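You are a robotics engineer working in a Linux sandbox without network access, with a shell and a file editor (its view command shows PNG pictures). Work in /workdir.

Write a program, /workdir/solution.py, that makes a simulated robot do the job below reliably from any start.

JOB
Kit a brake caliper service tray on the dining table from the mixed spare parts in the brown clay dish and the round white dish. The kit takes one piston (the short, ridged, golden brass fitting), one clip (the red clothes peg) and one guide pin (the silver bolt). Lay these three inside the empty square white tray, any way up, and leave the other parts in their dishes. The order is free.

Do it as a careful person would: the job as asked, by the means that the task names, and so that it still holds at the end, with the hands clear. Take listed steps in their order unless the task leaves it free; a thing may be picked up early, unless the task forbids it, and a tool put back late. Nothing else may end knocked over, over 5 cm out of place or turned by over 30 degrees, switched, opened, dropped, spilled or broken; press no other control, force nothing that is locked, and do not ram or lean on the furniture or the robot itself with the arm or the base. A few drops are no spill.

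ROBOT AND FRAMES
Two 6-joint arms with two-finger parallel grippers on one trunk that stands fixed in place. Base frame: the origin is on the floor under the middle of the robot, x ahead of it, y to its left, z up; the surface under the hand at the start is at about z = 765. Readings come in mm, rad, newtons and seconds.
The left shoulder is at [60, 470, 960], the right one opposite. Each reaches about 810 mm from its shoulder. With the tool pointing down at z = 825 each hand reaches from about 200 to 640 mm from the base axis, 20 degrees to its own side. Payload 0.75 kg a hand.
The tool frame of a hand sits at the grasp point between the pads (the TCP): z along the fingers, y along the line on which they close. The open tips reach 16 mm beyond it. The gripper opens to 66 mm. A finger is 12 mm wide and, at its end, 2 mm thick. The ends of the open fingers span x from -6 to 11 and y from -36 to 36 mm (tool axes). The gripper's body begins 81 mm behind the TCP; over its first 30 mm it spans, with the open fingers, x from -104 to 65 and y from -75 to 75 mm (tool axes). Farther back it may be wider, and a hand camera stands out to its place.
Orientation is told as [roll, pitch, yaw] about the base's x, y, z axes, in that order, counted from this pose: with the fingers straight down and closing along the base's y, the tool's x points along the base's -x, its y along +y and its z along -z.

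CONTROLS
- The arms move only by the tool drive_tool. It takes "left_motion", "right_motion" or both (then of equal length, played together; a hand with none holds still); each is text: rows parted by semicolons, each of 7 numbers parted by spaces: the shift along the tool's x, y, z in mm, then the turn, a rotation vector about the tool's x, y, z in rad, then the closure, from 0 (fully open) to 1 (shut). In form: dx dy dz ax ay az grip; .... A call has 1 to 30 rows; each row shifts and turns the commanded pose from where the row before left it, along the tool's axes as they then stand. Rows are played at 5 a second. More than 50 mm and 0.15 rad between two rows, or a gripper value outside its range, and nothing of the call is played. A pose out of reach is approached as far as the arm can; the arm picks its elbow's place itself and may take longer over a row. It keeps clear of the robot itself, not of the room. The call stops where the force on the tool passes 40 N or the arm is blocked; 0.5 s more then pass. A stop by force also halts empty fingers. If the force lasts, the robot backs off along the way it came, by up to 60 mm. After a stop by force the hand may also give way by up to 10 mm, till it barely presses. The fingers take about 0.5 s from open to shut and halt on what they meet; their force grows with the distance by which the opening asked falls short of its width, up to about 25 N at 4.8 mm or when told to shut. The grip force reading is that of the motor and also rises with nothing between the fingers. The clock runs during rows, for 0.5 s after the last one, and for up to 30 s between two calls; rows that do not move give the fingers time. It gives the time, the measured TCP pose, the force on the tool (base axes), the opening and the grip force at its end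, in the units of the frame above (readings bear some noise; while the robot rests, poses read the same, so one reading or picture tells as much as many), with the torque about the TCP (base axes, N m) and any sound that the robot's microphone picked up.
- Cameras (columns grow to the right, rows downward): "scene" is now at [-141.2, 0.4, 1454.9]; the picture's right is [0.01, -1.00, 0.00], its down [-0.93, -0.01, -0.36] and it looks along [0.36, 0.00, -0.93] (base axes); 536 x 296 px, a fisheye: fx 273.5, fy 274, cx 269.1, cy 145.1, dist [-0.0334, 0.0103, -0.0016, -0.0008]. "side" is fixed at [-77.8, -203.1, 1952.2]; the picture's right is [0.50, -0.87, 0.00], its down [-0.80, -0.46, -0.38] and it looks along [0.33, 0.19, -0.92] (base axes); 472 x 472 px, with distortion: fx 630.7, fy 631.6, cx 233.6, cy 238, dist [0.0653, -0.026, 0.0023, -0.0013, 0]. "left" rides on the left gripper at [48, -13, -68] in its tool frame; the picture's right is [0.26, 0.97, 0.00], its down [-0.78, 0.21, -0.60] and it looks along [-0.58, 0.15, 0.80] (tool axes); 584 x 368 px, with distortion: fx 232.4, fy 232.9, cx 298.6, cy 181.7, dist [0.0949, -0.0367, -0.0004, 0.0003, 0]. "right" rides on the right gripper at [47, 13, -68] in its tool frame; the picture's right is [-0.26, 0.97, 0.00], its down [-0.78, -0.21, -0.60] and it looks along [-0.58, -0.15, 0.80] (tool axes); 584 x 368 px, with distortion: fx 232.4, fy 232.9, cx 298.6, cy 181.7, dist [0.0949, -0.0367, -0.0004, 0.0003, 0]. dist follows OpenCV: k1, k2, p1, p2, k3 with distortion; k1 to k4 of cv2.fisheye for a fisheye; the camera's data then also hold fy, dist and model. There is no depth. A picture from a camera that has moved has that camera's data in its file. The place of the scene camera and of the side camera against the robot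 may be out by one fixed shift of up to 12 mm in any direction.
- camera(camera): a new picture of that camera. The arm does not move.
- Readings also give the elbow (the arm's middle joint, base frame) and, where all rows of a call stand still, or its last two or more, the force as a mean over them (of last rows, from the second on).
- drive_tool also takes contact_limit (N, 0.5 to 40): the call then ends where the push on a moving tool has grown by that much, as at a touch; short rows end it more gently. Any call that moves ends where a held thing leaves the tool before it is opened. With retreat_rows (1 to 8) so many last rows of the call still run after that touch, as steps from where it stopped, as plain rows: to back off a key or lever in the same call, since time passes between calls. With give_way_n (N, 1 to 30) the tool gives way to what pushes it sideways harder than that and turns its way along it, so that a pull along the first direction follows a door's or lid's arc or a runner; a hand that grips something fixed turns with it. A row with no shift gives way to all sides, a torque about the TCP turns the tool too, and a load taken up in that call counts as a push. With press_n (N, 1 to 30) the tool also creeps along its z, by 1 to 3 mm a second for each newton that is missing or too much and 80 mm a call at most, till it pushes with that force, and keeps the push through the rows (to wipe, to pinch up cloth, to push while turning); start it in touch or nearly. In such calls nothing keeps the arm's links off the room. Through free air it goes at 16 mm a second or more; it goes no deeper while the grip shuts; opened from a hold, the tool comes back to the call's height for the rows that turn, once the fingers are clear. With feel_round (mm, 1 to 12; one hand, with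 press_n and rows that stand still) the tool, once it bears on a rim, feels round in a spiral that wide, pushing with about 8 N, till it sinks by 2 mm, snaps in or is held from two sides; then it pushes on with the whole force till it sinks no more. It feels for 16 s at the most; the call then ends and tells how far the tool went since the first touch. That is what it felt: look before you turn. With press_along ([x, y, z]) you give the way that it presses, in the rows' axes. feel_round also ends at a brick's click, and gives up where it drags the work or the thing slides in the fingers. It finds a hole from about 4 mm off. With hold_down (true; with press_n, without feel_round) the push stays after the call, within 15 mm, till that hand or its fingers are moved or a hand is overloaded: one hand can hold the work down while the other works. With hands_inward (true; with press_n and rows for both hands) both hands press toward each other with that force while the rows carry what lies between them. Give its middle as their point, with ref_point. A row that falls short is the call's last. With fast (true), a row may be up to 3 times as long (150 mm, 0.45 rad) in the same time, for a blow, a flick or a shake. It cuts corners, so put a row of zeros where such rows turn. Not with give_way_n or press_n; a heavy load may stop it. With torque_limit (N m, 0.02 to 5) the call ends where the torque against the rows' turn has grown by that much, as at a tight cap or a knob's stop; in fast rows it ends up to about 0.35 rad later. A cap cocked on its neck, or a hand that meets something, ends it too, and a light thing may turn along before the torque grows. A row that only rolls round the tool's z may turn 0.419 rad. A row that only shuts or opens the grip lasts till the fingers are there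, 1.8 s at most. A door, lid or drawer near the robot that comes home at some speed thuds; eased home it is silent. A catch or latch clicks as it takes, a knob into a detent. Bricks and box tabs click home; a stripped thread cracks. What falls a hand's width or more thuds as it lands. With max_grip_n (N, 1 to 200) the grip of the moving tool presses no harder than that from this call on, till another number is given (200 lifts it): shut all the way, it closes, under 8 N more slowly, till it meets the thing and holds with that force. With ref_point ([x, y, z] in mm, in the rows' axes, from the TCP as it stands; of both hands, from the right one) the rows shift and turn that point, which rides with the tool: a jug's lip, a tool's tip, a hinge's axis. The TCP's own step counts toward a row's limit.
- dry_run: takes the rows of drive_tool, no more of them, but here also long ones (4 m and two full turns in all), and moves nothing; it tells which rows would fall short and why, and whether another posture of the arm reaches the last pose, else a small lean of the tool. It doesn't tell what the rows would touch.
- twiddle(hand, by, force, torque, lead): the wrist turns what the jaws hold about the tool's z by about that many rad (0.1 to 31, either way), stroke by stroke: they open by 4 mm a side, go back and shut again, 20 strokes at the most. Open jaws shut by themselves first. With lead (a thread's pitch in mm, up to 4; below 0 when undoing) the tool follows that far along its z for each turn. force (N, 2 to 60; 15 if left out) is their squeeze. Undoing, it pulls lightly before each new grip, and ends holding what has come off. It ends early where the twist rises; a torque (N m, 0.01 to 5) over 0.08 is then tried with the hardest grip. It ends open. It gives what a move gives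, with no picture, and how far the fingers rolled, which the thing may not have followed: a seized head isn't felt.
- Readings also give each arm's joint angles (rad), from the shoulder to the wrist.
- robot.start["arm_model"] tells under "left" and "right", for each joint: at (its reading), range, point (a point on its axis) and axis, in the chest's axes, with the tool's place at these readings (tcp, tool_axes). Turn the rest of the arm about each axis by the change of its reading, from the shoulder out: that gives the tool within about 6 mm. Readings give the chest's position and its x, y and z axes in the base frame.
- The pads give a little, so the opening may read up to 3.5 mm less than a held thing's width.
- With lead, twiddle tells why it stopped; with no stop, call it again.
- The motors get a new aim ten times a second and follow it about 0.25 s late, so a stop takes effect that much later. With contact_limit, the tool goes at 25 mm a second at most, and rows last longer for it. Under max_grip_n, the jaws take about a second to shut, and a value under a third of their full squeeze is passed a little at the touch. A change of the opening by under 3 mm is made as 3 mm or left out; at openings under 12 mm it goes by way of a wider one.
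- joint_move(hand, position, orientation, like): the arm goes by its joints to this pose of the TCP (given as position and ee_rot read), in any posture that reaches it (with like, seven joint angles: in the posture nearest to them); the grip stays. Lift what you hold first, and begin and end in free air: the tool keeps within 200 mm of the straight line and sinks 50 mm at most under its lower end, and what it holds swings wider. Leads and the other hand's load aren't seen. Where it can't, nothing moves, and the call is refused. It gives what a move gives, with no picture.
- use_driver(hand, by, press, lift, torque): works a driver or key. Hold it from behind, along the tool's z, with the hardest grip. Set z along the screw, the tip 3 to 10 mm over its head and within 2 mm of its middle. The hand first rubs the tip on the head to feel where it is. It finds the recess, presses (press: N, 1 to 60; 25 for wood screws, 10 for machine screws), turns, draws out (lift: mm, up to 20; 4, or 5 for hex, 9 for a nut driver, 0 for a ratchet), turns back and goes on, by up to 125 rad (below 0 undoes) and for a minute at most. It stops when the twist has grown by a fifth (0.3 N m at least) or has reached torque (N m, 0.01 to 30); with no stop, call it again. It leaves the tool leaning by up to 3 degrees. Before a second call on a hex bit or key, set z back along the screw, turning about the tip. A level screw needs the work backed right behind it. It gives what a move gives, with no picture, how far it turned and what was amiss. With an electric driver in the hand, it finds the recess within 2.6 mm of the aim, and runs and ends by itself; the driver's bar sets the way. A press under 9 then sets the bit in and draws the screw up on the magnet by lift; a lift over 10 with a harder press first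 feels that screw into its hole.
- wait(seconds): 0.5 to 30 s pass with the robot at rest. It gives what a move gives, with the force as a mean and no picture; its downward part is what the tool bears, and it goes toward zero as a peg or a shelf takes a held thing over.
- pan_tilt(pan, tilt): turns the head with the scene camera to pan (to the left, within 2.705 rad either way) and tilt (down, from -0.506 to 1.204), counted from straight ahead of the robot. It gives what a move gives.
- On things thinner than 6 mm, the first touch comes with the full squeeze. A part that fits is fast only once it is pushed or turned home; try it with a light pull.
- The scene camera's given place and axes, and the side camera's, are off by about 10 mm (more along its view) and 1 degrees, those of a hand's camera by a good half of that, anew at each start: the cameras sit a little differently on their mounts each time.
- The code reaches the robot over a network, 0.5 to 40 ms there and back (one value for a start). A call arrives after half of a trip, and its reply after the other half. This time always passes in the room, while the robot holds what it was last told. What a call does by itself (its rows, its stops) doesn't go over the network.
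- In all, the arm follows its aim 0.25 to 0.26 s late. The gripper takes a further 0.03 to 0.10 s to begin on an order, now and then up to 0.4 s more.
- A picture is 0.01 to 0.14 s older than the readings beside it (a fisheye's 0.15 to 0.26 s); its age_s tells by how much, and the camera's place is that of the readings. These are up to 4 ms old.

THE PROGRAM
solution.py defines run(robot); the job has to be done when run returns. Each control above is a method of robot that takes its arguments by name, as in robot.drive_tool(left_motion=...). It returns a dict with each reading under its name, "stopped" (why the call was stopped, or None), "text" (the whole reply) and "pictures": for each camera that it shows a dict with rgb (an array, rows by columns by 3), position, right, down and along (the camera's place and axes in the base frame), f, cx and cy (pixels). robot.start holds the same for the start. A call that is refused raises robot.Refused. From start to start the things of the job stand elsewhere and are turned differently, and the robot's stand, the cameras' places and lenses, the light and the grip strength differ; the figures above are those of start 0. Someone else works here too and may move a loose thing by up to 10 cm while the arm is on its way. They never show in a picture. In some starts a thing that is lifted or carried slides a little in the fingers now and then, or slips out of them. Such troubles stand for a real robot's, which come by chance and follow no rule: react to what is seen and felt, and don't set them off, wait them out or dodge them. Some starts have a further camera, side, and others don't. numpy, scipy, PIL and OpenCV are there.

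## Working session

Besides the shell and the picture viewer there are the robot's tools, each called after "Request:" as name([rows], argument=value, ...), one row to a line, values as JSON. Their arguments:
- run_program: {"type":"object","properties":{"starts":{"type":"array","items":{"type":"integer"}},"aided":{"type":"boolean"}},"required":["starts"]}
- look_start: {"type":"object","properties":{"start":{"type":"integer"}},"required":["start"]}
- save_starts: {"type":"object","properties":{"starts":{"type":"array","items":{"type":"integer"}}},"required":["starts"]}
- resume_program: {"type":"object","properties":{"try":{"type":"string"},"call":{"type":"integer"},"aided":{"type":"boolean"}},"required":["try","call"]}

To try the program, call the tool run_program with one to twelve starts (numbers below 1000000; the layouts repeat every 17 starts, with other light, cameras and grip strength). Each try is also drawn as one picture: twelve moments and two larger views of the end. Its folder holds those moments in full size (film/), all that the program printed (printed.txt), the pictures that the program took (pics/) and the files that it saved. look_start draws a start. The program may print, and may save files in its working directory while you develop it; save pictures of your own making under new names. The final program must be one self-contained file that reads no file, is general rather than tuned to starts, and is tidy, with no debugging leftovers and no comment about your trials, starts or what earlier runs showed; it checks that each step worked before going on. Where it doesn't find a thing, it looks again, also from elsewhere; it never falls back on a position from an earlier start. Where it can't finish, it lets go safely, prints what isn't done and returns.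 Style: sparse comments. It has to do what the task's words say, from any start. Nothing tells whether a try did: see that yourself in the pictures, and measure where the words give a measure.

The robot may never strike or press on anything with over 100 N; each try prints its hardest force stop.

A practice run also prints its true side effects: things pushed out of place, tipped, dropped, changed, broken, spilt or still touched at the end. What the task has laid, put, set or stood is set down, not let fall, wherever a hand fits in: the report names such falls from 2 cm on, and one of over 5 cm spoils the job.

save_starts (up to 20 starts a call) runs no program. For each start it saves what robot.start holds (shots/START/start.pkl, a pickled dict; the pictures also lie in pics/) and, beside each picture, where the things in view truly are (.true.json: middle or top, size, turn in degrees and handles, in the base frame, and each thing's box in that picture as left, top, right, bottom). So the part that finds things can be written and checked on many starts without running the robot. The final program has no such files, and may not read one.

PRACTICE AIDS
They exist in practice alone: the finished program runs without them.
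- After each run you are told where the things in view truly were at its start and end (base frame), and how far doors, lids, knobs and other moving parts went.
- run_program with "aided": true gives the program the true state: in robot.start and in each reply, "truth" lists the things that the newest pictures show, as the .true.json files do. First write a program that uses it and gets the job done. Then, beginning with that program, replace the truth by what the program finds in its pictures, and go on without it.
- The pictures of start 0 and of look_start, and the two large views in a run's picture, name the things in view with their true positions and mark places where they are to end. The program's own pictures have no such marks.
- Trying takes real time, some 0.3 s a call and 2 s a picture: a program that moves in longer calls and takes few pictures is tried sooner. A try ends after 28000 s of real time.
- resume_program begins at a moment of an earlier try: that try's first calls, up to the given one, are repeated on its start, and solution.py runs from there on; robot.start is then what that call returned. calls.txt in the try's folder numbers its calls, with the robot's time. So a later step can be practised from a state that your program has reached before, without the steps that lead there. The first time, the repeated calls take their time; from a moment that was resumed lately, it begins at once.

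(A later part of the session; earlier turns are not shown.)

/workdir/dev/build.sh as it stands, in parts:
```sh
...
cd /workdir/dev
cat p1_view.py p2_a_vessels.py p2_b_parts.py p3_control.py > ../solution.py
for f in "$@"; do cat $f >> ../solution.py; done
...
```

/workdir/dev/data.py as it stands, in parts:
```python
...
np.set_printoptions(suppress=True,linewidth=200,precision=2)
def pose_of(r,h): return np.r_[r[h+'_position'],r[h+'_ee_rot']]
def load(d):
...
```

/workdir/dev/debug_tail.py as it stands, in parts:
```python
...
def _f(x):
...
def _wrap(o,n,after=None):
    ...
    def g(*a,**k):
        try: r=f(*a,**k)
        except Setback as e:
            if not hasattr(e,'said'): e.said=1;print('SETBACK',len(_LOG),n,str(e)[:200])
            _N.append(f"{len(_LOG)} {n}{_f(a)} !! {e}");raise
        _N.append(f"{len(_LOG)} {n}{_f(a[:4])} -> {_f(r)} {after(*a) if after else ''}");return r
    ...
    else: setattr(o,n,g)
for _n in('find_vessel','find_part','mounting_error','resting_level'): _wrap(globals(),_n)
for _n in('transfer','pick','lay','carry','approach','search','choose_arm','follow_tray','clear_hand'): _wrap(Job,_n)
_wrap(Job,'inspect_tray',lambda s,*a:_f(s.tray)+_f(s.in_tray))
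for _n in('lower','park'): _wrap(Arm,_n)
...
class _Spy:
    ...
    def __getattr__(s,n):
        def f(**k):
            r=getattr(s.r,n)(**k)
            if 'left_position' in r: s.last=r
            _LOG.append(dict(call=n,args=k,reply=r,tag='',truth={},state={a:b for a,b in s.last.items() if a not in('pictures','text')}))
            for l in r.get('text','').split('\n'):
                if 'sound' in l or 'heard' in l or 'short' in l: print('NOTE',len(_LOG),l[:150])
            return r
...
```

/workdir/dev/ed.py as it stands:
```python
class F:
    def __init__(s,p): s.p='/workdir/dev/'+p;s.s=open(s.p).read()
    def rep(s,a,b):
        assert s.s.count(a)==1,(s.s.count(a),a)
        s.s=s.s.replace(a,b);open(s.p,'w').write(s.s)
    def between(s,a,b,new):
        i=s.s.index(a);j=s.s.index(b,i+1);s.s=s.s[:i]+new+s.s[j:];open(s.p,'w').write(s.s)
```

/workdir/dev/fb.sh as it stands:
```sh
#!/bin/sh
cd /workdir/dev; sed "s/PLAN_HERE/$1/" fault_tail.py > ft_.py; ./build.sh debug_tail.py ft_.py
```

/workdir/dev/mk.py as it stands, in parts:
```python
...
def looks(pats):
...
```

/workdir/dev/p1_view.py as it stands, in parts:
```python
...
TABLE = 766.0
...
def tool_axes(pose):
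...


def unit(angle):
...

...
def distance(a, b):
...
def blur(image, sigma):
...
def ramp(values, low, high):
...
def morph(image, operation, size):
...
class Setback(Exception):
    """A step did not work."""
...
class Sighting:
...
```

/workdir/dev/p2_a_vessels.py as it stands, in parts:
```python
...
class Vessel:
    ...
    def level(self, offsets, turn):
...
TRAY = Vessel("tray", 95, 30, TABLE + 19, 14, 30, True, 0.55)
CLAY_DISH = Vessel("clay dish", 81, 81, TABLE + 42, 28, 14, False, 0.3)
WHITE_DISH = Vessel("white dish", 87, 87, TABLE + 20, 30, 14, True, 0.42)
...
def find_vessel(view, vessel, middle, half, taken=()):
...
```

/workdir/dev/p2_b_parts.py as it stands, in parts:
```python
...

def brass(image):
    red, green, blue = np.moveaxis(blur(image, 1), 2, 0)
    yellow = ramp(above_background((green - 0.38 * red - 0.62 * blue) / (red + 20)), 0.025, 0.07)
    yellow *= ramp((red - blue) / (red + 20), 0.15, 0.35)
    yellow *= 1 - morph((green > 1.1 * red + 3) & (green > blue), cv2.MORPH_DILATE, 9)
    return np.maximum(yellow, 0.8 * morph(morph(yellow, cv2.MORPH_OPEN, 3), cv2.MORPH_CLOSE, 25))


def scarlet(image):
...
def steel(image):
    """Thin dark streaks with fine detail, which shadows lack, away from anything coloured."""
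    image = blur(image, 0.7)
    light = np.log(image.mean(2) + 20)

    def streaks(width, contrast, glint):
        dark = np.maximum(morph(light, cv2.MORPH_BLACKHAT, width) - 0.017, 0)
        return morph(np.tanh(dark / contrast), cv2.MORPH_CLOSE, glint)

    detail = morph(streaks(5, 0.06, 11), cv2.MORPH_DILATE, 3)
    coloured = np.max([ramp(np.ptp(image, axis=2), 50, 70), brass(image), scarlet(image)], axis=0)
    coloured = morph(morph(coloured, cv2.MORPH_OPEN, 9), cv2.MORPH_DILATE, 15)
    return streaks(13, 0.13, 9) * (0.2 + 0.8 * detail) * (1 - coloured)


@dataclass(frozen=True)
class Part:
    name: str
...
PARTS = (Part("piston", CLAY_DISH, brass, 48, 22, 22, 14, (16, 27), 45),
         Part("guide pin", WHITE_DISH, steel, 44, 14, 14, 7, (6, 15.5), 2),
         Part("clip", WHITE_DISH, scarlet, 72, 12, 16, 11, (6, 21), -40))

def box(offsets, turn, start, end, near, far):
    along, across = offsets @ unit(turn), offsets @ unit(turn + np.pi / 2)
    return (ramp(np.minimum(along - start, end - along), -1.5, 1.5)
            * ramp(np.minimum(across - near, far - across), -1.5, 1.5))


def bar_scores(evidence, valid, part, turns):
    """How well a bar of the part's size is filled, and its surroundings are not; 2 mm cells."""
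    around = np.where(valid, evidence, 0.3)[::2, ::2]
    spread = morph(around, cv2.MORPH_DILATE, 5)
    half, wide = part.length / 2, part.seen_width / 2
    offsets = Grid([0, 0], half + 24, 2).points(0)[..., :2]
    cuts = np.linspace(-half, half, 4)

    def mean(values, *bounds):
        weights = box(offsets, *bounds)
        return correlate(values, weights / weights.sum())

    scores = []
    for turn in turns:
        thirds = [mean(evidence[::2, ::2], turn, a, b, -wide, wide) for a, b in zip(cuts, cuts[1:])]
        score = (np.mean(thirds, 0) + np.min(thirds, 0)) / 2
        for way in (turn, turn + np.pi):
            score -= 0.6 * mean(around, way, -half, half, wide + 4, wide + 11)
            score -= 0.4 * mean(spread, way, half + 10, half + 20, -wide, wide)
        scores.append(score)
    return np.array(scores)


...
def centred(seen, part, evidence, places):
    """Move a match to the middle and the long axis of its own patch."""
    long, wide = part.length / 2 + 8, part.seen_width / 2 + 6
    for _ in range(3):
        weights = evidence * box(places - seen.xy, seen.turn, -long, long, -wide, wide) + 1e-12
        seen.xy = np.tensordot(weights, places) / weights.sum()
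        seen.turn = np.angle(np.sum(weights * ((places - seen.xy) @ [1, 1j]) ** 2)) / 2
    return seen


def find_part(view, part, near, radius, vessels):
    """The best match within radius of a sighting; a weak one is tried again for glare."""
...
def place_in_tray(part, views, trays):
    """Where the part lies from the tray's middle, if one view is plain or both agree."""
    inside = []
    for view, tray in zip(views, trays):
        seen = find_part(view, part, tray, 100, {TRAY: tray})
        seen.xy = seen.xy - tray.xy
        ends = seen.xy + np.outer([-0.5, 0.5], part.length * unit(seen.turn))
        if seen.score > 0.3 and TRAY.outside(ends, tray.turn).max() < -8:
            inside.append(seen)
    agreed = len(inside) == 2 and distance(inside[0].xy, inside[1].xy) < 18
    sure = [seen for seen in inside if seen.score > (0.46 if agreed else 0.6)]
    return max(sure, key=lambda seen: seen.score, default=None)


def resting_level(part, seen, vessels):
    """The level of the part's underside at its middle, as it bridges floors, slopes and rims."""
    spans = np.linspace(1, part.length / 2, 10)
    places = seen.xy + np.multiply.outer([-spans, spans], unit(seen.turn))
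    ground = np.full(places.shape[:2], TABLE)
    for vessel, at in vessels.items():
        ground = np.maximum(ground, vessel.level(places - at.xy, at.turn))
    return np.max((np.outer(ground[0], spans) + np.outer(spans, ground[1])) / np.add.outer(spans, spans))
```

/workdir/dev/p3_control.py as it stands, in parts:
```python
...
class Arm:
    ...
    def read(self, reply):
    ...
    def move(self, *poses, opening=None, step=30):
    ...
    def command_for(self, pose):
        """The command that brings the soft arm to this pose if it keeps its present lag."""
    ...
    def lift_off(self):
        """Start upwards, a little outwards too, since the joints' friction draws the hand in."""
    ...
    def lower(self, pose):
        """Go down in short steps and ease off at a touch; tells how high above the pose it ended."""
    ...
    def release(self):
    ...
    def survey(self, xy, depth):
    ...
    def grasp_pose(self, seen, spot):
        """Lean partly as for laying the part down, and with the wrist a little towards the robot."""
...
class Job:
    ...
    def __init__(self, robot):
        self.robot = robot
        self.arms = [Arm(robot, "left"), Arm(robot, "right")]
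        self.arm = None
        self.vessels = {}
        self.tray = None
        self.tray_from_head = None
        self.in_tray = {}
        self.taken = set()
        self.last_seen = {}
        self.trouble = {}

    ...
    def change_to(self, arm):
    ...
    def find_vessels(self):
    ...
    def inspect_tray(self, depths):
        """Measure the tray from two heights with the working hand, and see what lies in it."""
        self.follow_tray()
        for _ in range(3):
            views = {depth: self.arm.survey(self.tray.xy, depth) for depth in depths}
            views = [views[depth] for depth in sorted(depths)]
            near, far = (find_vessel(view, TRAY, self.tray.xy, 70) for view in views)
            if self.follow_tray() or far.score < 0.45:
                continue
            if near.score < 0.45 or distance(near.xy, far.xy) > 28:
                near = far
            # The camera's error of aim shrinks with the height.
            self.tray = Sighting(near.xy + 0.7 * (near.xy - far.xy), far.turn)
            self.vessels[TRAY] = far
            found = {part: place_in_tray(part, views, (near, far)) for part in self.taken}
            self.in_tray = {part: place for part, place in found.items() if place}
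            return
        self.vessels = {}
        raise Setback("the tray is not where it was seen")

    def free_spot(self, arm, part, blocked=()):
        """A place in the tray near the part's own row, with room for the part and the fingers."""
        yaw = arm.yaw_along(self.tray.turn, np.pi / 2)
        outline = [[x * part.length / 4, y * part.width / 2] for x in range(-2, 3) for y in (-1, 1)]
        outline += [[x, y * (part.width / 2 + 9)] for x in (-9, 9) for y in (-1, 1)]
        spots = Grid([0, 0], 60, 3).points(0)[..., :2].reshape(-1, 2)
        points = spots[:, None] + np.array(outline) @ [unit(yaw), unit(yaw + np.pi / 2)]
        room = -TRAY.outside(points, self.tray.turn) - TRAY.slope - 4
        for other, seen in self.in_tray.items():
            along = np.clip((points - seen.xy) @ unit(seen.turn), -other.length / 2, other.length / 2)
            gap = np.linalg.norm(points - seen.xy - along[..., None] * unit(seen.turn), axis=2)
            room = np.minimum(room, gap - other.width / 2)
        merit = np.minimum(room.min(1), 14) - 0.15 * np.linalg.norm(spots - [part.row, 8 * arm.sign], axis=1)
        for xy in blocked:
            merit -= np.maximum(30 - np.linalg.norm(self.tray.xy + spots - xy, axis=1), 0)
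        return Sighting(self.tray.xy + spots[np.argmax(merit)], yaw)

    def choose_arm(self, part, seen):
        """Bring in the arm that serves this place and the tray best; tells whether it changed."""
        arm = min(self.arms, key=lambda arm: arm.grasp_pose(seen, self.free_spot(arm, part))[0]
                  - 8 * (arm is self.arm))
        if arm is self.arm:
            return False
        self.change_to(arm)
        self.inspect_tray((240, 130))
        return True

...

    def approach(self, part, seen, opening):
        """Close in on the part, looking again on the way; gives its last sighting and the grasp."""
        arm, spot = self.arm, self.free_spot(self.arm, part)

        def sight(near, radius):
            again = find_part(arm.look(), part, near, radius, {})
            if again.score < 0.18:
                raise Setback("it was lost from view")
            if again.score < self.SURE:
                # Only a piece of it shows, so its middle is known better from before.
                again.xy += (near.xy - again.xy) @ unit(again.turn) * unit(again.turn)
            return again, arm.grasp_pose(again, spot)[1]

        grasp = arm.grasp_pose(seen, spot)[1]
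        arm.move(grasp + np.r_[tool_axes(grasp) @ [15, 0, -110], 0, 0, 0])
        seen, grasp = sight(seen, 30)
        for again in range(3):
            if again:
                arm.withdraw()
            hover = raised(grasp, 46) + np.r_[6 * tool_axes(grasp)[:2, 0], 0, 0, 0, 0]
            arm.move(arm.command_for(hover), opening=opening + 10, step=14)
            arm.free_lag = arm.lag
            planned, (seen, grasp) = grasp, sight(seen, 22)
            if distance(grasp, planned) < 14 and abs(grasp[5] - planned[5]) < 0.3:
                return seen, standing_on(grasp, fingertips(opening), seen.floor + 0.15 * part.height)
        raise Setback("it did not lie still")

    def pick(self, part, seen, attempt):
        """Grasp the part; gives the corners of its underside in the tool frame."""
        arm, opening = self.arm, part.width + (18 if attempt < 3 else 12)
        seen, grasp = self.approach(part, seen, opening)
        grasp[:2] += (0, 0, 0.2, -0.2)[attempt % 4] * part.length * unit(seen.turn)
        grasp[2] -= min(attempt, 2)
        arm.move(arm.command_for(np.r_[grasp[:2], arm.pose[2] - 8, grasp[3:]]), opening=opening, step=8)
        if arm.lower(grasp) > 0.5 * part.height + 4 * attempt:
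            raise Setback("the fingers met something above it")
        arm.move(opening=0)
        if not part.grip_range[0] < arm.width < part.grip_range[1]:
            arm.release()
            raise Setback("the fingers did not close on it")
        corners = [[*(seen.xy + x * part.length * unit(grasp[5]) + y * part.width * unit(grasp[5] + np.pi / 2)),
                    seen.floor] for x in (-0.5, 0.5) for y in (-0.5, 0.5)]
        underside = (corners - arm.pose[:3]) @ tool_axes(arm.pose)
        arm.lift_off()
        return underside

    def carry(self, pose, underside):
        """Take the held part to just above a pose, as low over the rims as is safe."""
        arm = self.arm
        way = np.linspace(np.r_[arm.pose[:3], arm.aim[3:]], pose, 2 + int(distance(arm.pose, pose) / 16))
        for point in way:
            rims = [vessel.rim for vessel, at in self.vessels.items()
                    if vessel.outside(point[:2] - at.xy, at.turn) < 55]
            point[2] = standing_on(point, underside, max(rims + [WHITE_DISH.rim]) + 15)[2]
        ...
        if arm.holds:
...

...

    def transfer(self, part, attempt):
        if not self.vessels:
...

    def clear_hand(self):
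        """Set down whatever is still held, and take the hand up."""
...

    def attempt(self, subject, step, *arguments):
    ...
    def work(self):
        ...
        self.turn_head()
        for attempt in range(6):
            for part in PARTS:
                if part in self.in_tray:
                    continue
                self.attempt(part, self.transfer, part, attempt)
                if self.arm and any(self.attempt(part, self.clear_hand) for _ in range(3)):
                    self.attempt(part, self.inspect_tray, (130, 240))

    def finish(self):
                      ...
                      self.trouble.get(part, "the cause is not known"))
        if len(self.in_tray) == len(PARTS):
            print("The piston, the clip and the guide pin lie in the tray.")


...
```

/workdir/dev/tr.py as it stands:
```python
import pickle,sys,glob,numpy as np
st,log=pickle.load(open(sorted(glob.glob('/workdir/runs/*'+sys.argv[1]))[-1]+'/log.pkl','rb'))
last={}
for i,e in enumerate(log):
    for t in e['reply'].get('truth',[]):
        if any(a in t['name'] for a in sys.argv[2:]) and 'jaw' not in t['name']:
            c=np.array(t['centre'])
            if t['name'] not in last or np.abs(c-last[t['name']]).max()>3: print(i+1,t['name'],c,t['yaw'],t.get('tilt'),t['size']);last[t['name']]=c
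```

View /workdir/dev/m.png

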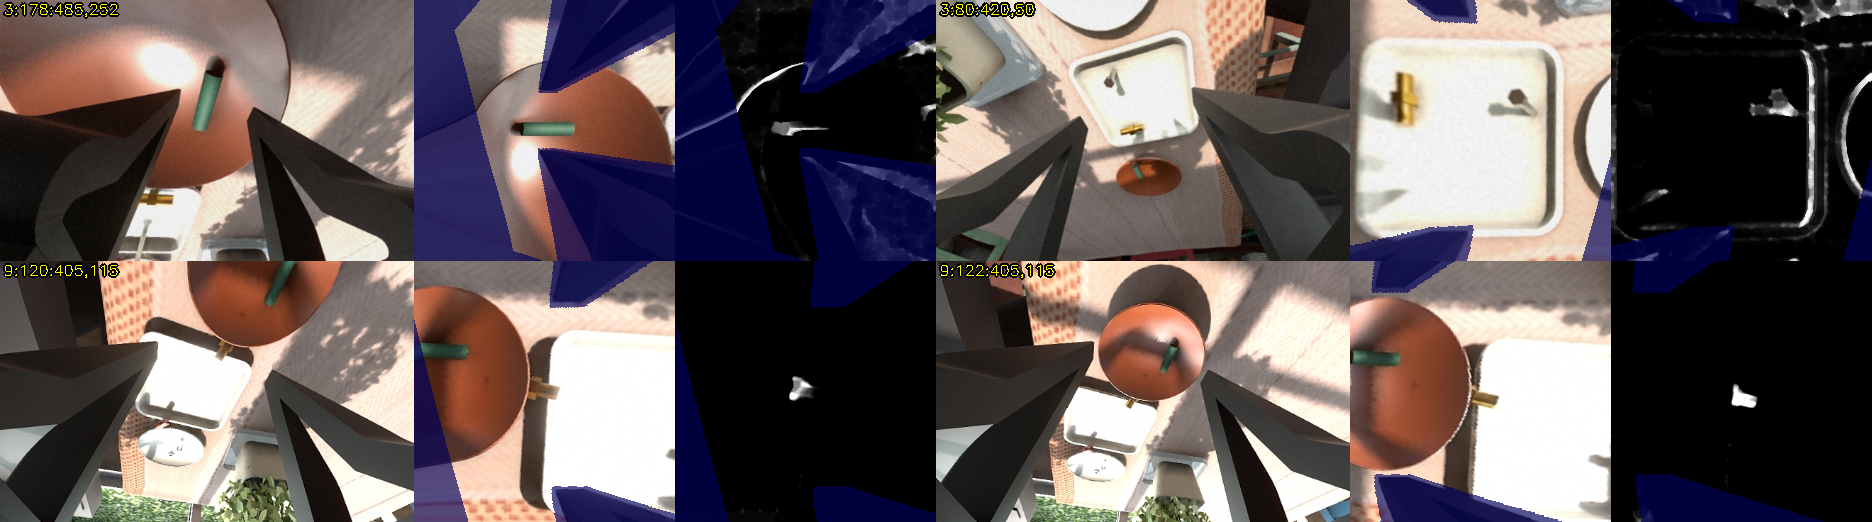

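```bash
cd /workdir/dev; cp p3_control.py old_p3.txt; cp p2_b_parts.py old_p2b.txt; python - <<'E'
from ed import F
c=F('p2_b_parts.py')
c.rep('''def brass(image):''','''def greenish(image):
    red, green, blue = np.moveaxis(blur(image, 1), 2, 0)
    return (green > 1.1 * red + 3) & (green > blue)


def brass(image):''')
c.rep("morph((green > 1.1 * red + 3) & (green > blue), cv2.MORPH_DILATE, 9)","morph(greenish(image), cv2.MORPH_DILATE, 9)")
c.rep('''    coloured = np.max([ramp(np.ptp(image, axis=2), 50, 70), brass(image), scarlet(image)], axis=0)
''','''    green = morph(morph(greenish(image), cv2.MORPH_OPEN, 5), cv2.MORPH_DILATE, 11)
    coloured = np.max([ramp(np.ptp(image, axis=2), 50, 70), brass(image), scarlet(image), green], 0)
''')
c.between('@dataclass(frozen=True)\nclass Part','def box(','''@dataclass(eq=False)
class Part:
    name: str
    dish: Vessel
    looks: object
    length: float
    width: float
    height: float
    seen_width: float
    grip_range: tuple
    row: float
    taken: bool = False
    whole: bool = True
    misses: int = 0
    last_seen: np.ndarray = None
    in_tray: Sighting = None

    @property
    def seen_length(self):
        return self.length if self.whole else self.length / 2.4


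def kit():
    return (Part("piston", CLAY_DISH, brass, 48, 22, 22, 14, (14, 27), row=45),
            Part("guide pin", WHITE_DISH, steel, 44, 14, 14, 7, (6, 15.5), row=2),
            Part("clip", WHITE_DISH, scarlet, 72, 12, 16, 11, (6, 22), row=-40))


''')
c.rep("half, wide = part.length / 2, part.seen_width / 2","half, wide = part.seen_length / 2, part.seen_width / 2")
c.rep("long, wide = part.length / 2 + 8,","long, wide = part.seen_length / 2 + 8,")
c.rep("np.outer([-0.5, 0.5], part.length * unit(seen.turn))","np.outer([-0.5, 0.5], part.seen_length * unit(seen.turn))")
c.s=c.s[:c.s.index('def resting_level(')]+'''def ground(places, vessels):
    levels = [vessel.level(places - at.xy, at.turn) for vessel, at in vessels.items()]
    return np.max(levels + [np.full(places.shape[:-1], TABLE)], axis=0)


def resting_level(part, seen, vessels):
    """The level of the part's underside at its middle, as it bridges floors, slopes and rims."""
    spans = np.linspace(1, 0.4 * part.seen_length, 10)
    back, ahead = ground(seen.xy + np.multiply.outer([-spans, spans], unit(seen.turn)), vessels)
    levels = (np.outer(back, spans) + np.outer(spans, ahead)) / np.add.outer(spans, spans)
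    return min(levels.max(), WHITE_DISH.rim)


def grip_place(part, seen, vessels):
    """How far from the part's middle the fingers have most room, and how far below it they fit."""
    shifts = part.seen_length * np.array([0, -0.15, 0.15, -0.3, 0.3])
    along, across = unit(seen.turn), unit(seen.turn + np.pi / 2)
    sweep = [x * along + y * across for x in (-7, 7) for y in np.linspace(-1, 1, 7) * part.width]
    levels = np.array([ground(seen.xy + shift * along + sweep, vessels).max() for shift in shifts])
    levels = np.maximum(levels, seen.floor - 8)
    best = np.argmin(levels + 0.45 * np.abs(shifts))
    return shifts[best] * along, max(seen.floor - levels[best], 0)
'''
c.rep('def ground(','def ground(')

c=F('p3_control.py')
c.rep('''        self.in_tray = {}
        self.taken = set()
        self.last_seen = {}
''','''        self.parts = kit()
''')
c.rep('''            found = {part: place_in_tray(part, views, (near, far)) for part in self.taken}
            self.in_tray = {part: place for part, place in found.items() if place}
''','''            for part in self.parts:
                if part.taken:
                    part.in_tray = place_in_tray(part, views, (near, far))
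''')
c.rep("        for other, seen in self.in_tray.items():\n","        for other, seen in ((other, other.in_tray) for other in self.parts if other.in_tray):\n")
c.between('    def choose_arm(','    def approach(','''    def choose_arm(self, part, seen, loyalty=8):
        """Bring in the arm that serves this place and the tray best; tells whether it changed."""
        arm = min(self.arms, key=lambda arm: arm.grasp_pose(seen, self.free_spot(arm, part))[0]
                  - loyalty * (arm is self.arm))
        if arm is self.arm:
            return False
        self.change_to(arm)
        self.inspect_tray((240, 130))
        return True

    def look_for(self, part, xy, depth):
        view, self.nearby = self.arm.survey(xy, depth), {}
        for vessel, before in self.vessels.items():
            away = distance(before.xy, xy)
            if away < 250:
                seen = find_vessel(view, vessel, before.xy, 110 if away < 90 else 50)
                self.nearby[vessel] = seen if seen.score > vessel.least_score else before
                if distance(self.nearby[vessel].xy, xy) < 130:
                    self.vessels[vessel] = self.nearby[vessel]
        seen = find_part(view, part, Sighting(xy, 0), 130, self.nearby)
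        seen.floor = resting_level(part, seen, self.nearby)
        return seen if seen.score > (self.SURE if part.whole else 0.55) else None

    def search_places(self, part):
        homes = [self.vessels[part.dish].xy] if part.dish in self.vessels else []
        if part.last_seen is not None:
            homes.insert(0, part.last_seen)
        for aside, depth in (([0, 0], 200), ([0, 0], 150), ([0, 90], 220), ([0, -90], 220),
                             ([-80, 0], 220)):
            for xy in homes:
                yield xy + aside, depth
        for vessel, at in self.vessels.items():
            if vessel is TRAY or not part.taken:
                yield at.xy, 180

    def search(self, part):
        for count, (xy, depth) in enumerate(self.search_places(part)):
            self.choose_arm(part, Sighting(xy, np.pi / 2), 100 if count else 8)
            seen = self.look_for(part, xy, depth)
            if seen and (self.choose_arm(part, seen) or distance(seen.xy, xy) > 85):
                seen = self.look_for(part, seen.xy, 200)
            if seen:
                part.last_seen = seen.xy
                return seen
        # A coloured part that stands on end or is half hidden is known by a piece of it.
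        part.whole = part.looks is steel or not part.whole
        self.vessels = {}
        raise Setback("it was not found")

''')
c.rep('''        self.vessels = {}
        self.tray = None
''','''        self.vessels = {}
        self.nearby = {}
        self.tray = None
''')
c.between('    def pick(','    def carry(','''    def pick(self, part, seen):
        """Grasp the part; gives the corners of its underside in the tool frame."""
        arm, misses = self.arm, part.misses
        opening = part.width + (18 if misses < 3 else 13)
        shift, depth = grip_place(part, seen, self.nearby)
        if misses > 1:
            shift = 0.25 * (-1) ** misses * part.seen_length * unit(seen.turn)
        depth = min(depth + 8 * misses, seen.floor - TABLE)
        seen, grasp = self.approach(part, seen, opening)
        grasp[:3] += np.r_[shift, -depth]
        part.misses += 1
        over = np.r_[grasp[:2], arm.pose[2] - 8, grasp[3:]]
        arm.move(arm.command_for(over), opening=opening, step=8)
        short = arm.lower(grasp) - depth
        if short > 0.5 * part.height + 5 * misses:
            raise Setback("the fingers met something above it")
        arm.move(opening=0)
        if not part.grip_range[0] < arm.width < part.grip_range[1]:
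            arm.release()
            raise Setback("the fingers did not close on it")
        part.taken, part.whole, part.misses = True, True, 0
        sides = [part.length * unit(grasp[5]), part.width * unit(grasp[5] + np.pi / 2)]
        corners = [[*(seen.xy + np.dot([x, y], sides)), seen.floor + max(short - 4, 0)]
                   for x in (-0.5, 0.5) for y in (-0.5, 0.5)]
        underside = (corners - arm.pose[:3]) @ tool_axes(arm.pose)
        arm.lift_off()
        return underside

''')
c.between('    def transfer(','    def clear_hand(','''    def transfer(self, part):
        if not self.vessels:
            self.find_vessels()
        seen = self.search(part)
        if part.in_tray:
            return
        underside = self.pick(part, seen)
        for _ in range(3):
            if self.arm.holds:
                self.attempt(part, self.lay, part, underside)
        part.last_seen = self.arm.pose[:2].copy()

''')
c.rep('''        for attempt in range(6):
            for part in PARTS:
                if part in self.in_tray:
                    continue
                self.attempt(part, self.transfer, part, attempt)
''','''        for _ in range(7):
            for part in self.parts:
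                if part.in_tray:
                    continue
                self.attempt(part, self.transfer, part)
''')
c.rep('''        for part in PARTS:
            if part not in self.in_tray:
''','''        for part in self.parts:
            if not part.in_tray:
''')
c.rep("if len(self.in_tray) == len(PARTS):","if all(part.in_tray for part in self.parts):")
c=F('debug_tail.py')
c.rep("_f(s.in_tray))","_f({p:p.in_tray for p in s.parts if p.in_tray}))")
c.rep("'resting_level')","'resting_level','grip_place')")
c=F('data.py')
c.rep("def pose_of","PARTS=kit()\ndef pose_of")
E
cat > tp5.py <<'E'
exec(open('/workdir/dev/mk.py').read())
P,Vs=looks(sys.argv[1:])
pin=PARTS[1];Fa=[];Tr=[]
for v,name,near,r,xy in P:
    if name=='piston' and r in(130,30) and v.i<20 or '011_3' in v.label and 160<v.i<180 and r!=100:
        Fa.append((round(find_part(v,pin,Sighting(v.T['clay dish'][0]+[30,0],0),35,{}).score,2),v.label))
    if name=='guide pin' and r in(130,22) and '011' not in v.label:
        Tr.append((round(find_part(v,pin,Sighting(xy,0),22,{}).score,2),v.label))
print([(float(a),b) for a,b in sorted(Fa)[-4:]]);print([(float(a),b) for a,b in sorted(Tr)[:5]])
E
(python tp5.py '00[78]_*' > o1.txt &  python tp5.py '010_*' '011_start3' > o2.txt; wait); cat o1.txt o2.txt | sed 's/\([0-9]\.[0-9][0-9]\)[0-9]*/\1/g'; ./fb.sh "{('slip','piston'):(.25,.7),('slip','guide pin'):(.25,.7),('slip','clip'):(.25,.7)}"
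```

```text
[(0.02, '008_115 12 left '), (0.03, '008_111 12 left '), (0.05, '008_111 14 left '), (0.05, '008_116 12 left ')]
[(0.37, '008_110 51 left '), (0.49, '007_107 47 left '), (0.56, '007_104 49 left '), (0.58, '007_104 45 left '), (0.61, '007_106 50 left ')]
[(0.03, '011_3 170 left '), (0.07, '011_3 162 left '), (0.07, '010_70007 14 left '), (0.07, '011_3 14 left ')]
[(0.23, '010_50005 50 left '), (0.43, '010_123456 49 left '), (0.51, '010_654321 51 left '), (0.54, '010_2002 59 right '), (0.56, '010_50005 98 left ')]
```

Request:
run_program(starts=[0,3,9,10], aided=true)

```text
start 0: the program ran to its end; ended at 477 s after 330 calls; force stops 0; side effects: hex nut was pushed out of place; picture: runs/012_start0/film.png
truly, at the start (base frame, mm): hose coupling middle [385.0, 180.0, 782.0], turned -90.0 degrees; enamel tray middle [362.0, -14.0, 777.0], turned -7.0 degrees; clothes peg middle [340.0, -220.0, 773.0], turned -90.0 degrees; coach bolt middle [405.0, -220.0, 777.0], turned -90.0 degrees; hex nut middle [373.0, -260.0, 774.0], turned -90.0 degrees; clothes peg jaw middle [340.0, -225.0, 781.0], turned to -0.0 degrees (shut 0.0, open 11.0); saucer dish middle [370.0, -220.0, 777.0], turned -90.0 degrees; basil plant middle [592.0, -173.0, 943.0], turned -82.0 degrees; plant saucer middle [595.0, -175.0, 774.0], turned -82.0 degrees; clay casserole dish middle [410.0, 180.0, 787.0], turned -90.0 degrees; battery cell middle [440.0, 180.0, 778.0], turned -90.0 degrees
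truly, at the end (base frame, mm): hose coupling middle [407.0, 22.0, 781.0], turned -96.0 degrees; enamel tray middle [362.0, -12.0, 777.0], turned -6.0 degrees; clothes peg middle [327.0, -19.0, 774.0], turned -99.0 degrees; coach bolt middle [370.0, -23.0, 777.0], turned -96.0 degrees; saucer dish middle [377.0, -211.0, 777.0], turned -76.0 degrees; hex nut middle [343.0, -182.0, 774.0], turned -99.0 degrees; clay casserole dish middle [425.0, 182.0, 787.0], turned -106.0 degrees; battery cell middle [400.0, 160.0, 778.0], turned -54.0 degrees; basil plant middle [592.0, -173.0, 943.0], turned -82.0 degrees
truly, parts that move: clothes peg jaw turns from 0 (shut) to 11 (open) degrees: -0 at the start, -0 to -0 on the way, -0 at the end
33 FAULT slip piston -> ([369.0, 111.0, 777.0], -12.0, 90)
SETBACK 33 carry injected slip
72 FAULT slip guide pin -> ([382.0, -190.0, 777.0], -33.0, 0)
SETBACK 72 carry injected slip
101 FAULT slip clip -> ([332.0, -132.0, 790.0], -107.0, 1)
SETBACK 101 carry injected slip
SETBACK 138 search it was not found
SETBACK 252 pick the fingers met something above it
SETBACK 278 pick the fingers met something above it
The piston, the clip and the guide pin lie in the tray.

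start 3: the program ran to its end; ended at 198 s after 159 calls; force stops 0; side effects: none; picture: runs/012_start3/film.png
truly, at the start (base frame, mm): hose coupling middle [434.0, 250.0, 782.0], turned -90.0 degrees; enamel tray middle [419.0, 50.0, 776.0], turned -90.0 degrees; clothes peg middle [389.0, -150.0, 773.0], turned -90.0 degrees; coach bolt middle [454.0, -150.0, 777.0], turned -90.0 degrees; clothes peg jaw middle [389.0, -155.0, 781.0], turned to -0.0 degrees (shut 0.0, open 11.0); saucer dish middle [419.0, -150.0, 777.0], turned -90.0 degrees; hex nut middle [422.0, -190.0, 774.0], turned -90.0 degrees; basil plant middle [641.0, -103.0, 943.0], turned -82.0 degrees; clay casserole dish middle [459.0, 250.0, 787.0], turned -90.0 degrees; battery cell middle [489.0, 250.0, 778.0], turned -90.0 degrees; plant saucer middle [644.0, -105.0, 774.0], turned -82.0 degrees
truly, at the end (base frame, mm): hose coupling middle [452.0, 104.0, 781.0], turned -135.0 degrees; enamel tray middle [419.0, 49.0, 776.0], turned -90.0 degrees; clothes peg middle [382.0, 61.0, 780.0], turned -90.0 degrees; coach bolt middle [436.0, 5.0, 777.0], turned 118.0 degrees; clay casserole dish middle [459.0, 250.0, 787.0], turned -90.0 degrees; battery cell middle [489.0, 250.0, 778.0], turned -90.0 degrees; hex nut middle [420.0, -188.0, 774.0], turned -91.0 degrees; saucer dish middle [419.0, -149.0, 777.0], turned -90.0 degrees
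truly, parts that move: clothes peg jaw turns from 0 (shut) to 11 (open) degrees: -0 at the start, -0 to -0 on the way, -0 at the end
34 FAULT slip piston -> ([452.0, 105.0, 781.0], -135.0, 0)
SETBACK 34 carry injected slip
73 FAULT slip guide pin -> ([437.0, 6.0, 777.0], 118.0, 90)
SETBACK 73 carry injected slip
106 FAULT slip clip -> ([419.0, -106.0, 789.0], -118.0, 165)
SETBACK 106 carry injected slip
The piston, the clip and the guide pin lie in the tray.

start 9: the program ran to its end; ended at 417 s after 312 calls; force stops 0; side effects: none; picture: runs/012_start9/film.png
truly, at the start (base frame, mm): hose coupling middle [385.0, 212.0, 782.0], turned -90.0 degrees; enamel tray middle [370.0, 12.0, 776.0], turned -90.0 degrees; clothes peg middle [340.0, -188.0, 773.0], turned -90.0 degrees; coach bolt middle [405.0, -188.0, 777.0], turned -90.0 degrees; clay casserole dish middle [410.0, 212.0, 787.0], turned -90.0 degrees; battery cell middle [440.0, 212.0, 778.0], turned -90.0 degrees; clothes peg jaw middle [340.0, -193.0, 781.0], turned to -0.0 degrees (shut 0.0, open 11.0); saucer dish middle [370.0, -188.0, 777.0], turned -90.0 degrees; hex nut middle [373.0, -228.0, 774.0], turned -90.0 degrees; basil plant middle [592.0, -141.0, 943.0], turned -82.0 degrees; plant saucer middle [595.0, -143.0, 774.0], turned -82.0 degrees
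truly, at the end (base frame, mm): hose coupling middle [406.0, 60.0, 781.0], turned -93.0 degrees; enamel tray middle [366.0, 15.0, 776.0], turned -91.0 degrees; clothes peg middle [332.0, 11.0, 773.0], turned -88.0 degrees; coach bolt middle [371.0, 7.0, 777.0], turned -90.0 degrees; hex nut middle [378.0, -227.0, 774.0], turned -89.0 degrees; clay casserole dish middle [402.0, 229.0, 787.0], turned -104.0 degrees; battery cell middle [432.0, 221.0, 778.0], turned -103.0 degrees; saucer dish middle [376.0, -185.0, 777.0], turned -90.0 degrees
truly, parts that move: clothes peg jaw turns from 0 (shut) to 11 (open) degrees: -0 at the start, -0 to -0 on the way, -0 at the end
34 FAULT slip piston -> ([409.0, 120.0, 788.0], -92.0, 31)
SETBACK 34 carry injected slip
72 FAULT slip guide pin -> ([388.0, -165.0, 777.0], -57.0, 0)
SETBACK 72 carry injected slip
103 FAULT slip clip -> ([341.0, -51.0, 783.0], -83.0, 15)
SETBACK 103 carry injected slip
SETBACK 142 search it was not found
The piston, the clip and the guide pin lie in the tray.

start 10: the program ran to its end; ended at 942 s after 591 calls; force stops 5, the hardest at 44 N; side effects: clay dish was pushed out of place; orange tray was pushed out of place; picture: runs/012_start10/film.png
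truly, at the start (base frame, mm): hose coupling middle [501.0, 250.0, 782.0], turned -90.0 degrees; enamel tray middle [486.0, 50.0, 776.0], turned -90.0 degrees; clothes peg middle [456.0, -150.0, 773.0], turned -90.0 degrees; coach bolt middle [521.0, -150.0, 777.0], turned -90.0 degrees; clothes peg jaw middle [456.0, -155.0, 781.0], turned to -0.0 degrees (shut 0.0, open 11.0); saucer dish middle [486.0, -150.0, 777.0], turned -90.0 degrees; hex nut middle [489.0, -190.0, 774.0], turned -90.0 degrees; basil plant middle [707.0, -103.0, 943.0], turned -82.0 degrees; clay casserole dish middle [526.0, 250.0, 787.0], turned -90.0 degrees; plant saucer middle [710.0, -105.0, 774.0], turned -82.0 degrees; battery cell middle [556.0, 250.0, 778.0], turned -90.0 degrees
truly, at the end (base frame, mm): hose coupling middle [542.0, 58.0, 777.0], turned 91.0 degrees; enamel tray middle [641.0, 65.0, 785.0], turned 0.0 degrees; clothes peg middle [650.0, 28.0, 788.0], turned 1.0 degrees; coach bolt middle [663.0, 89.0, 784.0], turned 75.0 degrees; hex nut middle [485.0, -182.0, 774.0], turned -92.0 degrees; saucer dish middle [483.0, -143.0, 777.0], turned -91.0 degrees
truly, parts that move: clothes peg jaw turns from 0 (shut) to 11 (open) degrees: -0 at the start, -0 to -0 on the way, -0 at the end
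row 1 (row 1: joint 6 at its end (1 is at the shoulder); short by 9.0 mm and 0.017 rad)
NOTE 520 left hand out of reach, approached as far as the arm can: row 1 (row 1: joint 6 at its end (1 is at the shoulder); short by 16.0 mm and 0.052 rad)
SETBACK 523 approach the arm was stopped (stopped in row 3 (left hand): the force on the tool passed its limit at 41 N (the readings are from after the stop); the commanded pose is now the measured one)
NOTE 534 left hand out of reach, approached as far as the arm can: row 6 (row 6: the arm is stretched; short by 6.0 mm and 0.087 rad)
NOTE 536 left hand out of reach, approached as far as the arm can: row 1 (row 1: the arm is stretched; short by 11.0 mm and 0.0 rad)
SETBACK 537 approach it was lost from view
NOTE 539 left hand out of reach, approached as far as the arm can: row 19 (row 19: joint 6 at its end (1 is at the shoulder); short by 6.0 mm and 0.052 rad)
NOTE 541 left hand out of reach, approached as far as the arm can: row 4 (row 4: joint 6 at its end (1 is at the shoulder); short by 13.0 mm and 0.017 rad)
NOTE 544 left hand out of reach, approached as far as the arm can: row 1 (row 1: joint 6 at its end (1 is at the shoulder); short by 24.0 mm and 0.052 rad)
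NOTE 546 left hand out of reach, approached as far as the arm can: row 1 (row 1: joint 6 at its end (1 is at the shoulder); short by 12.0 mm and 0.035 rad)
NOTE 550 left hand out of reach, approached as far as the arm can: row 1 (row 1: joint 6 at its end (1 is at the shoulder); short by 7.0 mm and 0.035 rad)
SETBACK 554 pick the fingers met something above it
NOTE 556 left hand out of reach, approached as far as the arm can: row 1 (row 1: joint 6 at its end (1 is at the shoulder); short by 13.0 mm and 0.017 rad)
NOTE 558 left hand out of reach, approached as far as the arm can: row 1 (row 1: joint 6 at its end (1 is at the shoulder); short by 7.0 mm and 0.017 rad)
NOTE 574 left hand out of reach, approached as far as the arm can: row 3 (row 3: joint 5 at its end (1 is at the shoulder); short by 15.0 mm and 0.052 rad)
SETBACK 578 approach the arm was stopped (stopped in row 25 (left hand): the force on the tool passed its limit at 40 N (the readings are from after the stop); the commanded pose is now the measured one)
NOTE 588 left hand out of reach, approached as far as the arm can: row 18 (row 18: joint 4 at its end (1 is at the shoulder); short by 18.0 mm and 0.052 rad)
Not done: the piston was not seen in the tray; the fingers met something above it
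```

```bash
cd /workdir; sed -i "s/if 'sound' in l or 'heard' in l or 'short' in l: print('NOTE',len(_LOG),l\[:150\])/if 'sound' in l or 'heard' in l or 'short' in l: _N.append(f'{len(_LOG)} NOTE {l}');(sum('NOTE' in n for n in _N)<4) and print('NOTE',len(_LOG),l[-90:])/;s/str(e)\[:200\]/str(e)[:90]/" dev/debug_tail.py; grep -v NOTE runs/012_start10/printed.txt | cut -c1-100 | head -16; grep NOTE runs/012_start10/printed.txt | head -3 | cut -c1-170; cd dev; python tr.py 012_start10 clay tray | cut -c1-60 | head -12; grep 'search(' ../runs/012_start10/notes.txt | head -8;  python tr.py 012_start0 nut saucer\ d battery | cut -c1-60
```

```text
33 FAULT slip piston -> ([491.0, 159.0, 777.0], 1.0, 90)
SETBACK 33 carry injected slip
71 FAULT slip guide pin -> ([507.0, -53.0, 794.0], -77.0, 2)
SETBACK 71 carry injected slip
103 FAULT slip clip -> ([477.0, -95.0, 785.0], -110.0, 90)
SETBACK 103 carry injected slip
SETBACK 131 pick the fingers met something above it
SETBACK 175 search it was not found
SETBACK 334 carry the arm was stopped (stopped in row 20 (left hand): the force on the tool passed i
SETBACK 403 pick the fingers met something above it
SETBACK 415 approach the arm was stopped (stopped in row 9 (left hand): the force on the tool passed
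SETBACK 452 pick the fingers met something above it
SETBACK 473 approach the arm was stopped (stopped in row 3 (left hand): the force on the tool passed
SETBACK 503 pick the fingers met something above it
SETBACK 523 approach the arm was stopped (stopped in row 3 (left hand): the force on the tool passed
SETBACK 537 approach it was lost from view
NOTE 307 left hand out of reach, approached as far as the arm can: row 4 (row 4: joint 2 at its end (1 is at the shoulder); short by 8.0 mm and 0.087 rad)
NOTE 309 left hand out of reach, approached as far as the arm can: row 1 (row 1: joint 2 at its end (1 is at the shoulder); short by 5.0 mm and 0.0 rad)
NOTE 310 left hand out of reach, approached as far as the arm can: row 1 (row 1: joint 2 at its end (1 is at the shoulder); short by 5.0 mm and 0.0 rad)
1 enamel tray [486.  50. 776.] -90.0 0 [180.0, 180.0, 20.0]
1 clay casserole dish [526. 250. 787.] -90.0 0 [160.0, 160.0
126 clay casserole dish [528. 254. 787.] -98.0 0 [160.0, 160
128 enamel tray [487.  47. 782.] -90.0 4 [180.0, 180.0, 20.0
129 enamel tray [489.  45. 776.] -91.0 0 [180.0, 180.0, 20.0
132 enamel tray [490.  39. 783.] -89.0 4 [180.0, 180.0, 20.0
215 enamel tray [497.  52. 783.] -83.0 5 [180.0, 180.0, 20.0
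216 enamel tray [496.  56. 783.] -84.0 5 [180.0, 180.0, 20.0
244 clay casserole dish [530. 259. 787.] -99.0 0 [160.0, 160
245 clay casserole dish [532. 263. 787.] -97.0 0 [160.0, 160
247 clay casserole dish [534. 268. 787.] -96.0 0 [160.0, 160
249 enamel tray [494.  61. 783.] -85.0 5 [180.0, 180.0, 20.0
13 search( piston) -> <506,247 -89d s0.93 f771> 
51 search( guide pin) -> <520,-150 -90d s0.80 f771> 
82 search( clip) -> <455,-150 -89d s0.98 f771> 
121 search( piston) -> <494,157 -4d s0.63 f766> 
175 search( guide pin) !! it was not found
190 search( clip) -> <478,-107 68d s0.78 f766> 
237 search( piston) -> <493,160 0d s0.86 f766> 
289 search( guide pin) -> <520,-35 -5d s0.59 f766> 
1 hex nut [ 373. -260.  774.] -90.0 0 [18.0, 18.0, 8.0]
1 saucer dish [ 370. -220.  777.] -90.0 0 [170.0, 170.0, 22.
1 battery cell [440. 180. 778.] -90.0 0 [50.0, 14.0, 14.0]
199 hex nut [ 370. -260.  779.] -93.0 3 [18.0, 18.0, 8.0]
200 saucer dish [ 370. -220.  785.] -92.0 11 [170.0, 170.0, 
200 hex nut [ 372. -260.  790.] -92.0 11 [18.0, 18.0, 8.0]
201 saucer dish [ 370. -218.  792.] -93.0 19 [170.0, 170.0, 
201 hex nut [ 369. -250.  800.] -92.0 19 [18.0, 18.0, 8.0]
202 hex nut [ 345. -184.  775.] -114.0 20 [18.0, 18.0, 8.0]
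203 saucer dish [ 371. -209.  795.] -84.0 23 [170.0, 170.0, 
204 saucer dish [ 375. -210.  791.] -79.0 17 [170.0, 170.0, 
206 saucer dish [ 377. -211.  777.] -77.0 0 [170.0, 170.0, 2
248 battery cell [444. 174. 797.] -97.0 19 [50.0, 14.0, 14.0
249 battery cell [394. 155. 781.] -45.0 19 [50.0, 14.0, 14.0
253 battery cell [388. 149. 778.] -52.0 0 [50.0, 14.0, 14.0]
273 battery cell [390. 151. 782.] -59.0 14 [50.0, 14.0, 14.0
274 battery cell [392. 155. 783.] -58.0 24 [50.0, 14.0, 14.0
277 battery cell [388. 154. 784.] -46.0 41 [50.0, 14.0, 14.0
279 battery cell [386. 148. 778.] -71.0 0 [50.0, 14.0, 14.0]
293 battery cell [393. 153. 778.] -56.0 0 [50.0, 14.0, 14.0]
295 battery cell [397. 157. 778.] -54.0 0 [50.0, 14.0, 14.0]
```

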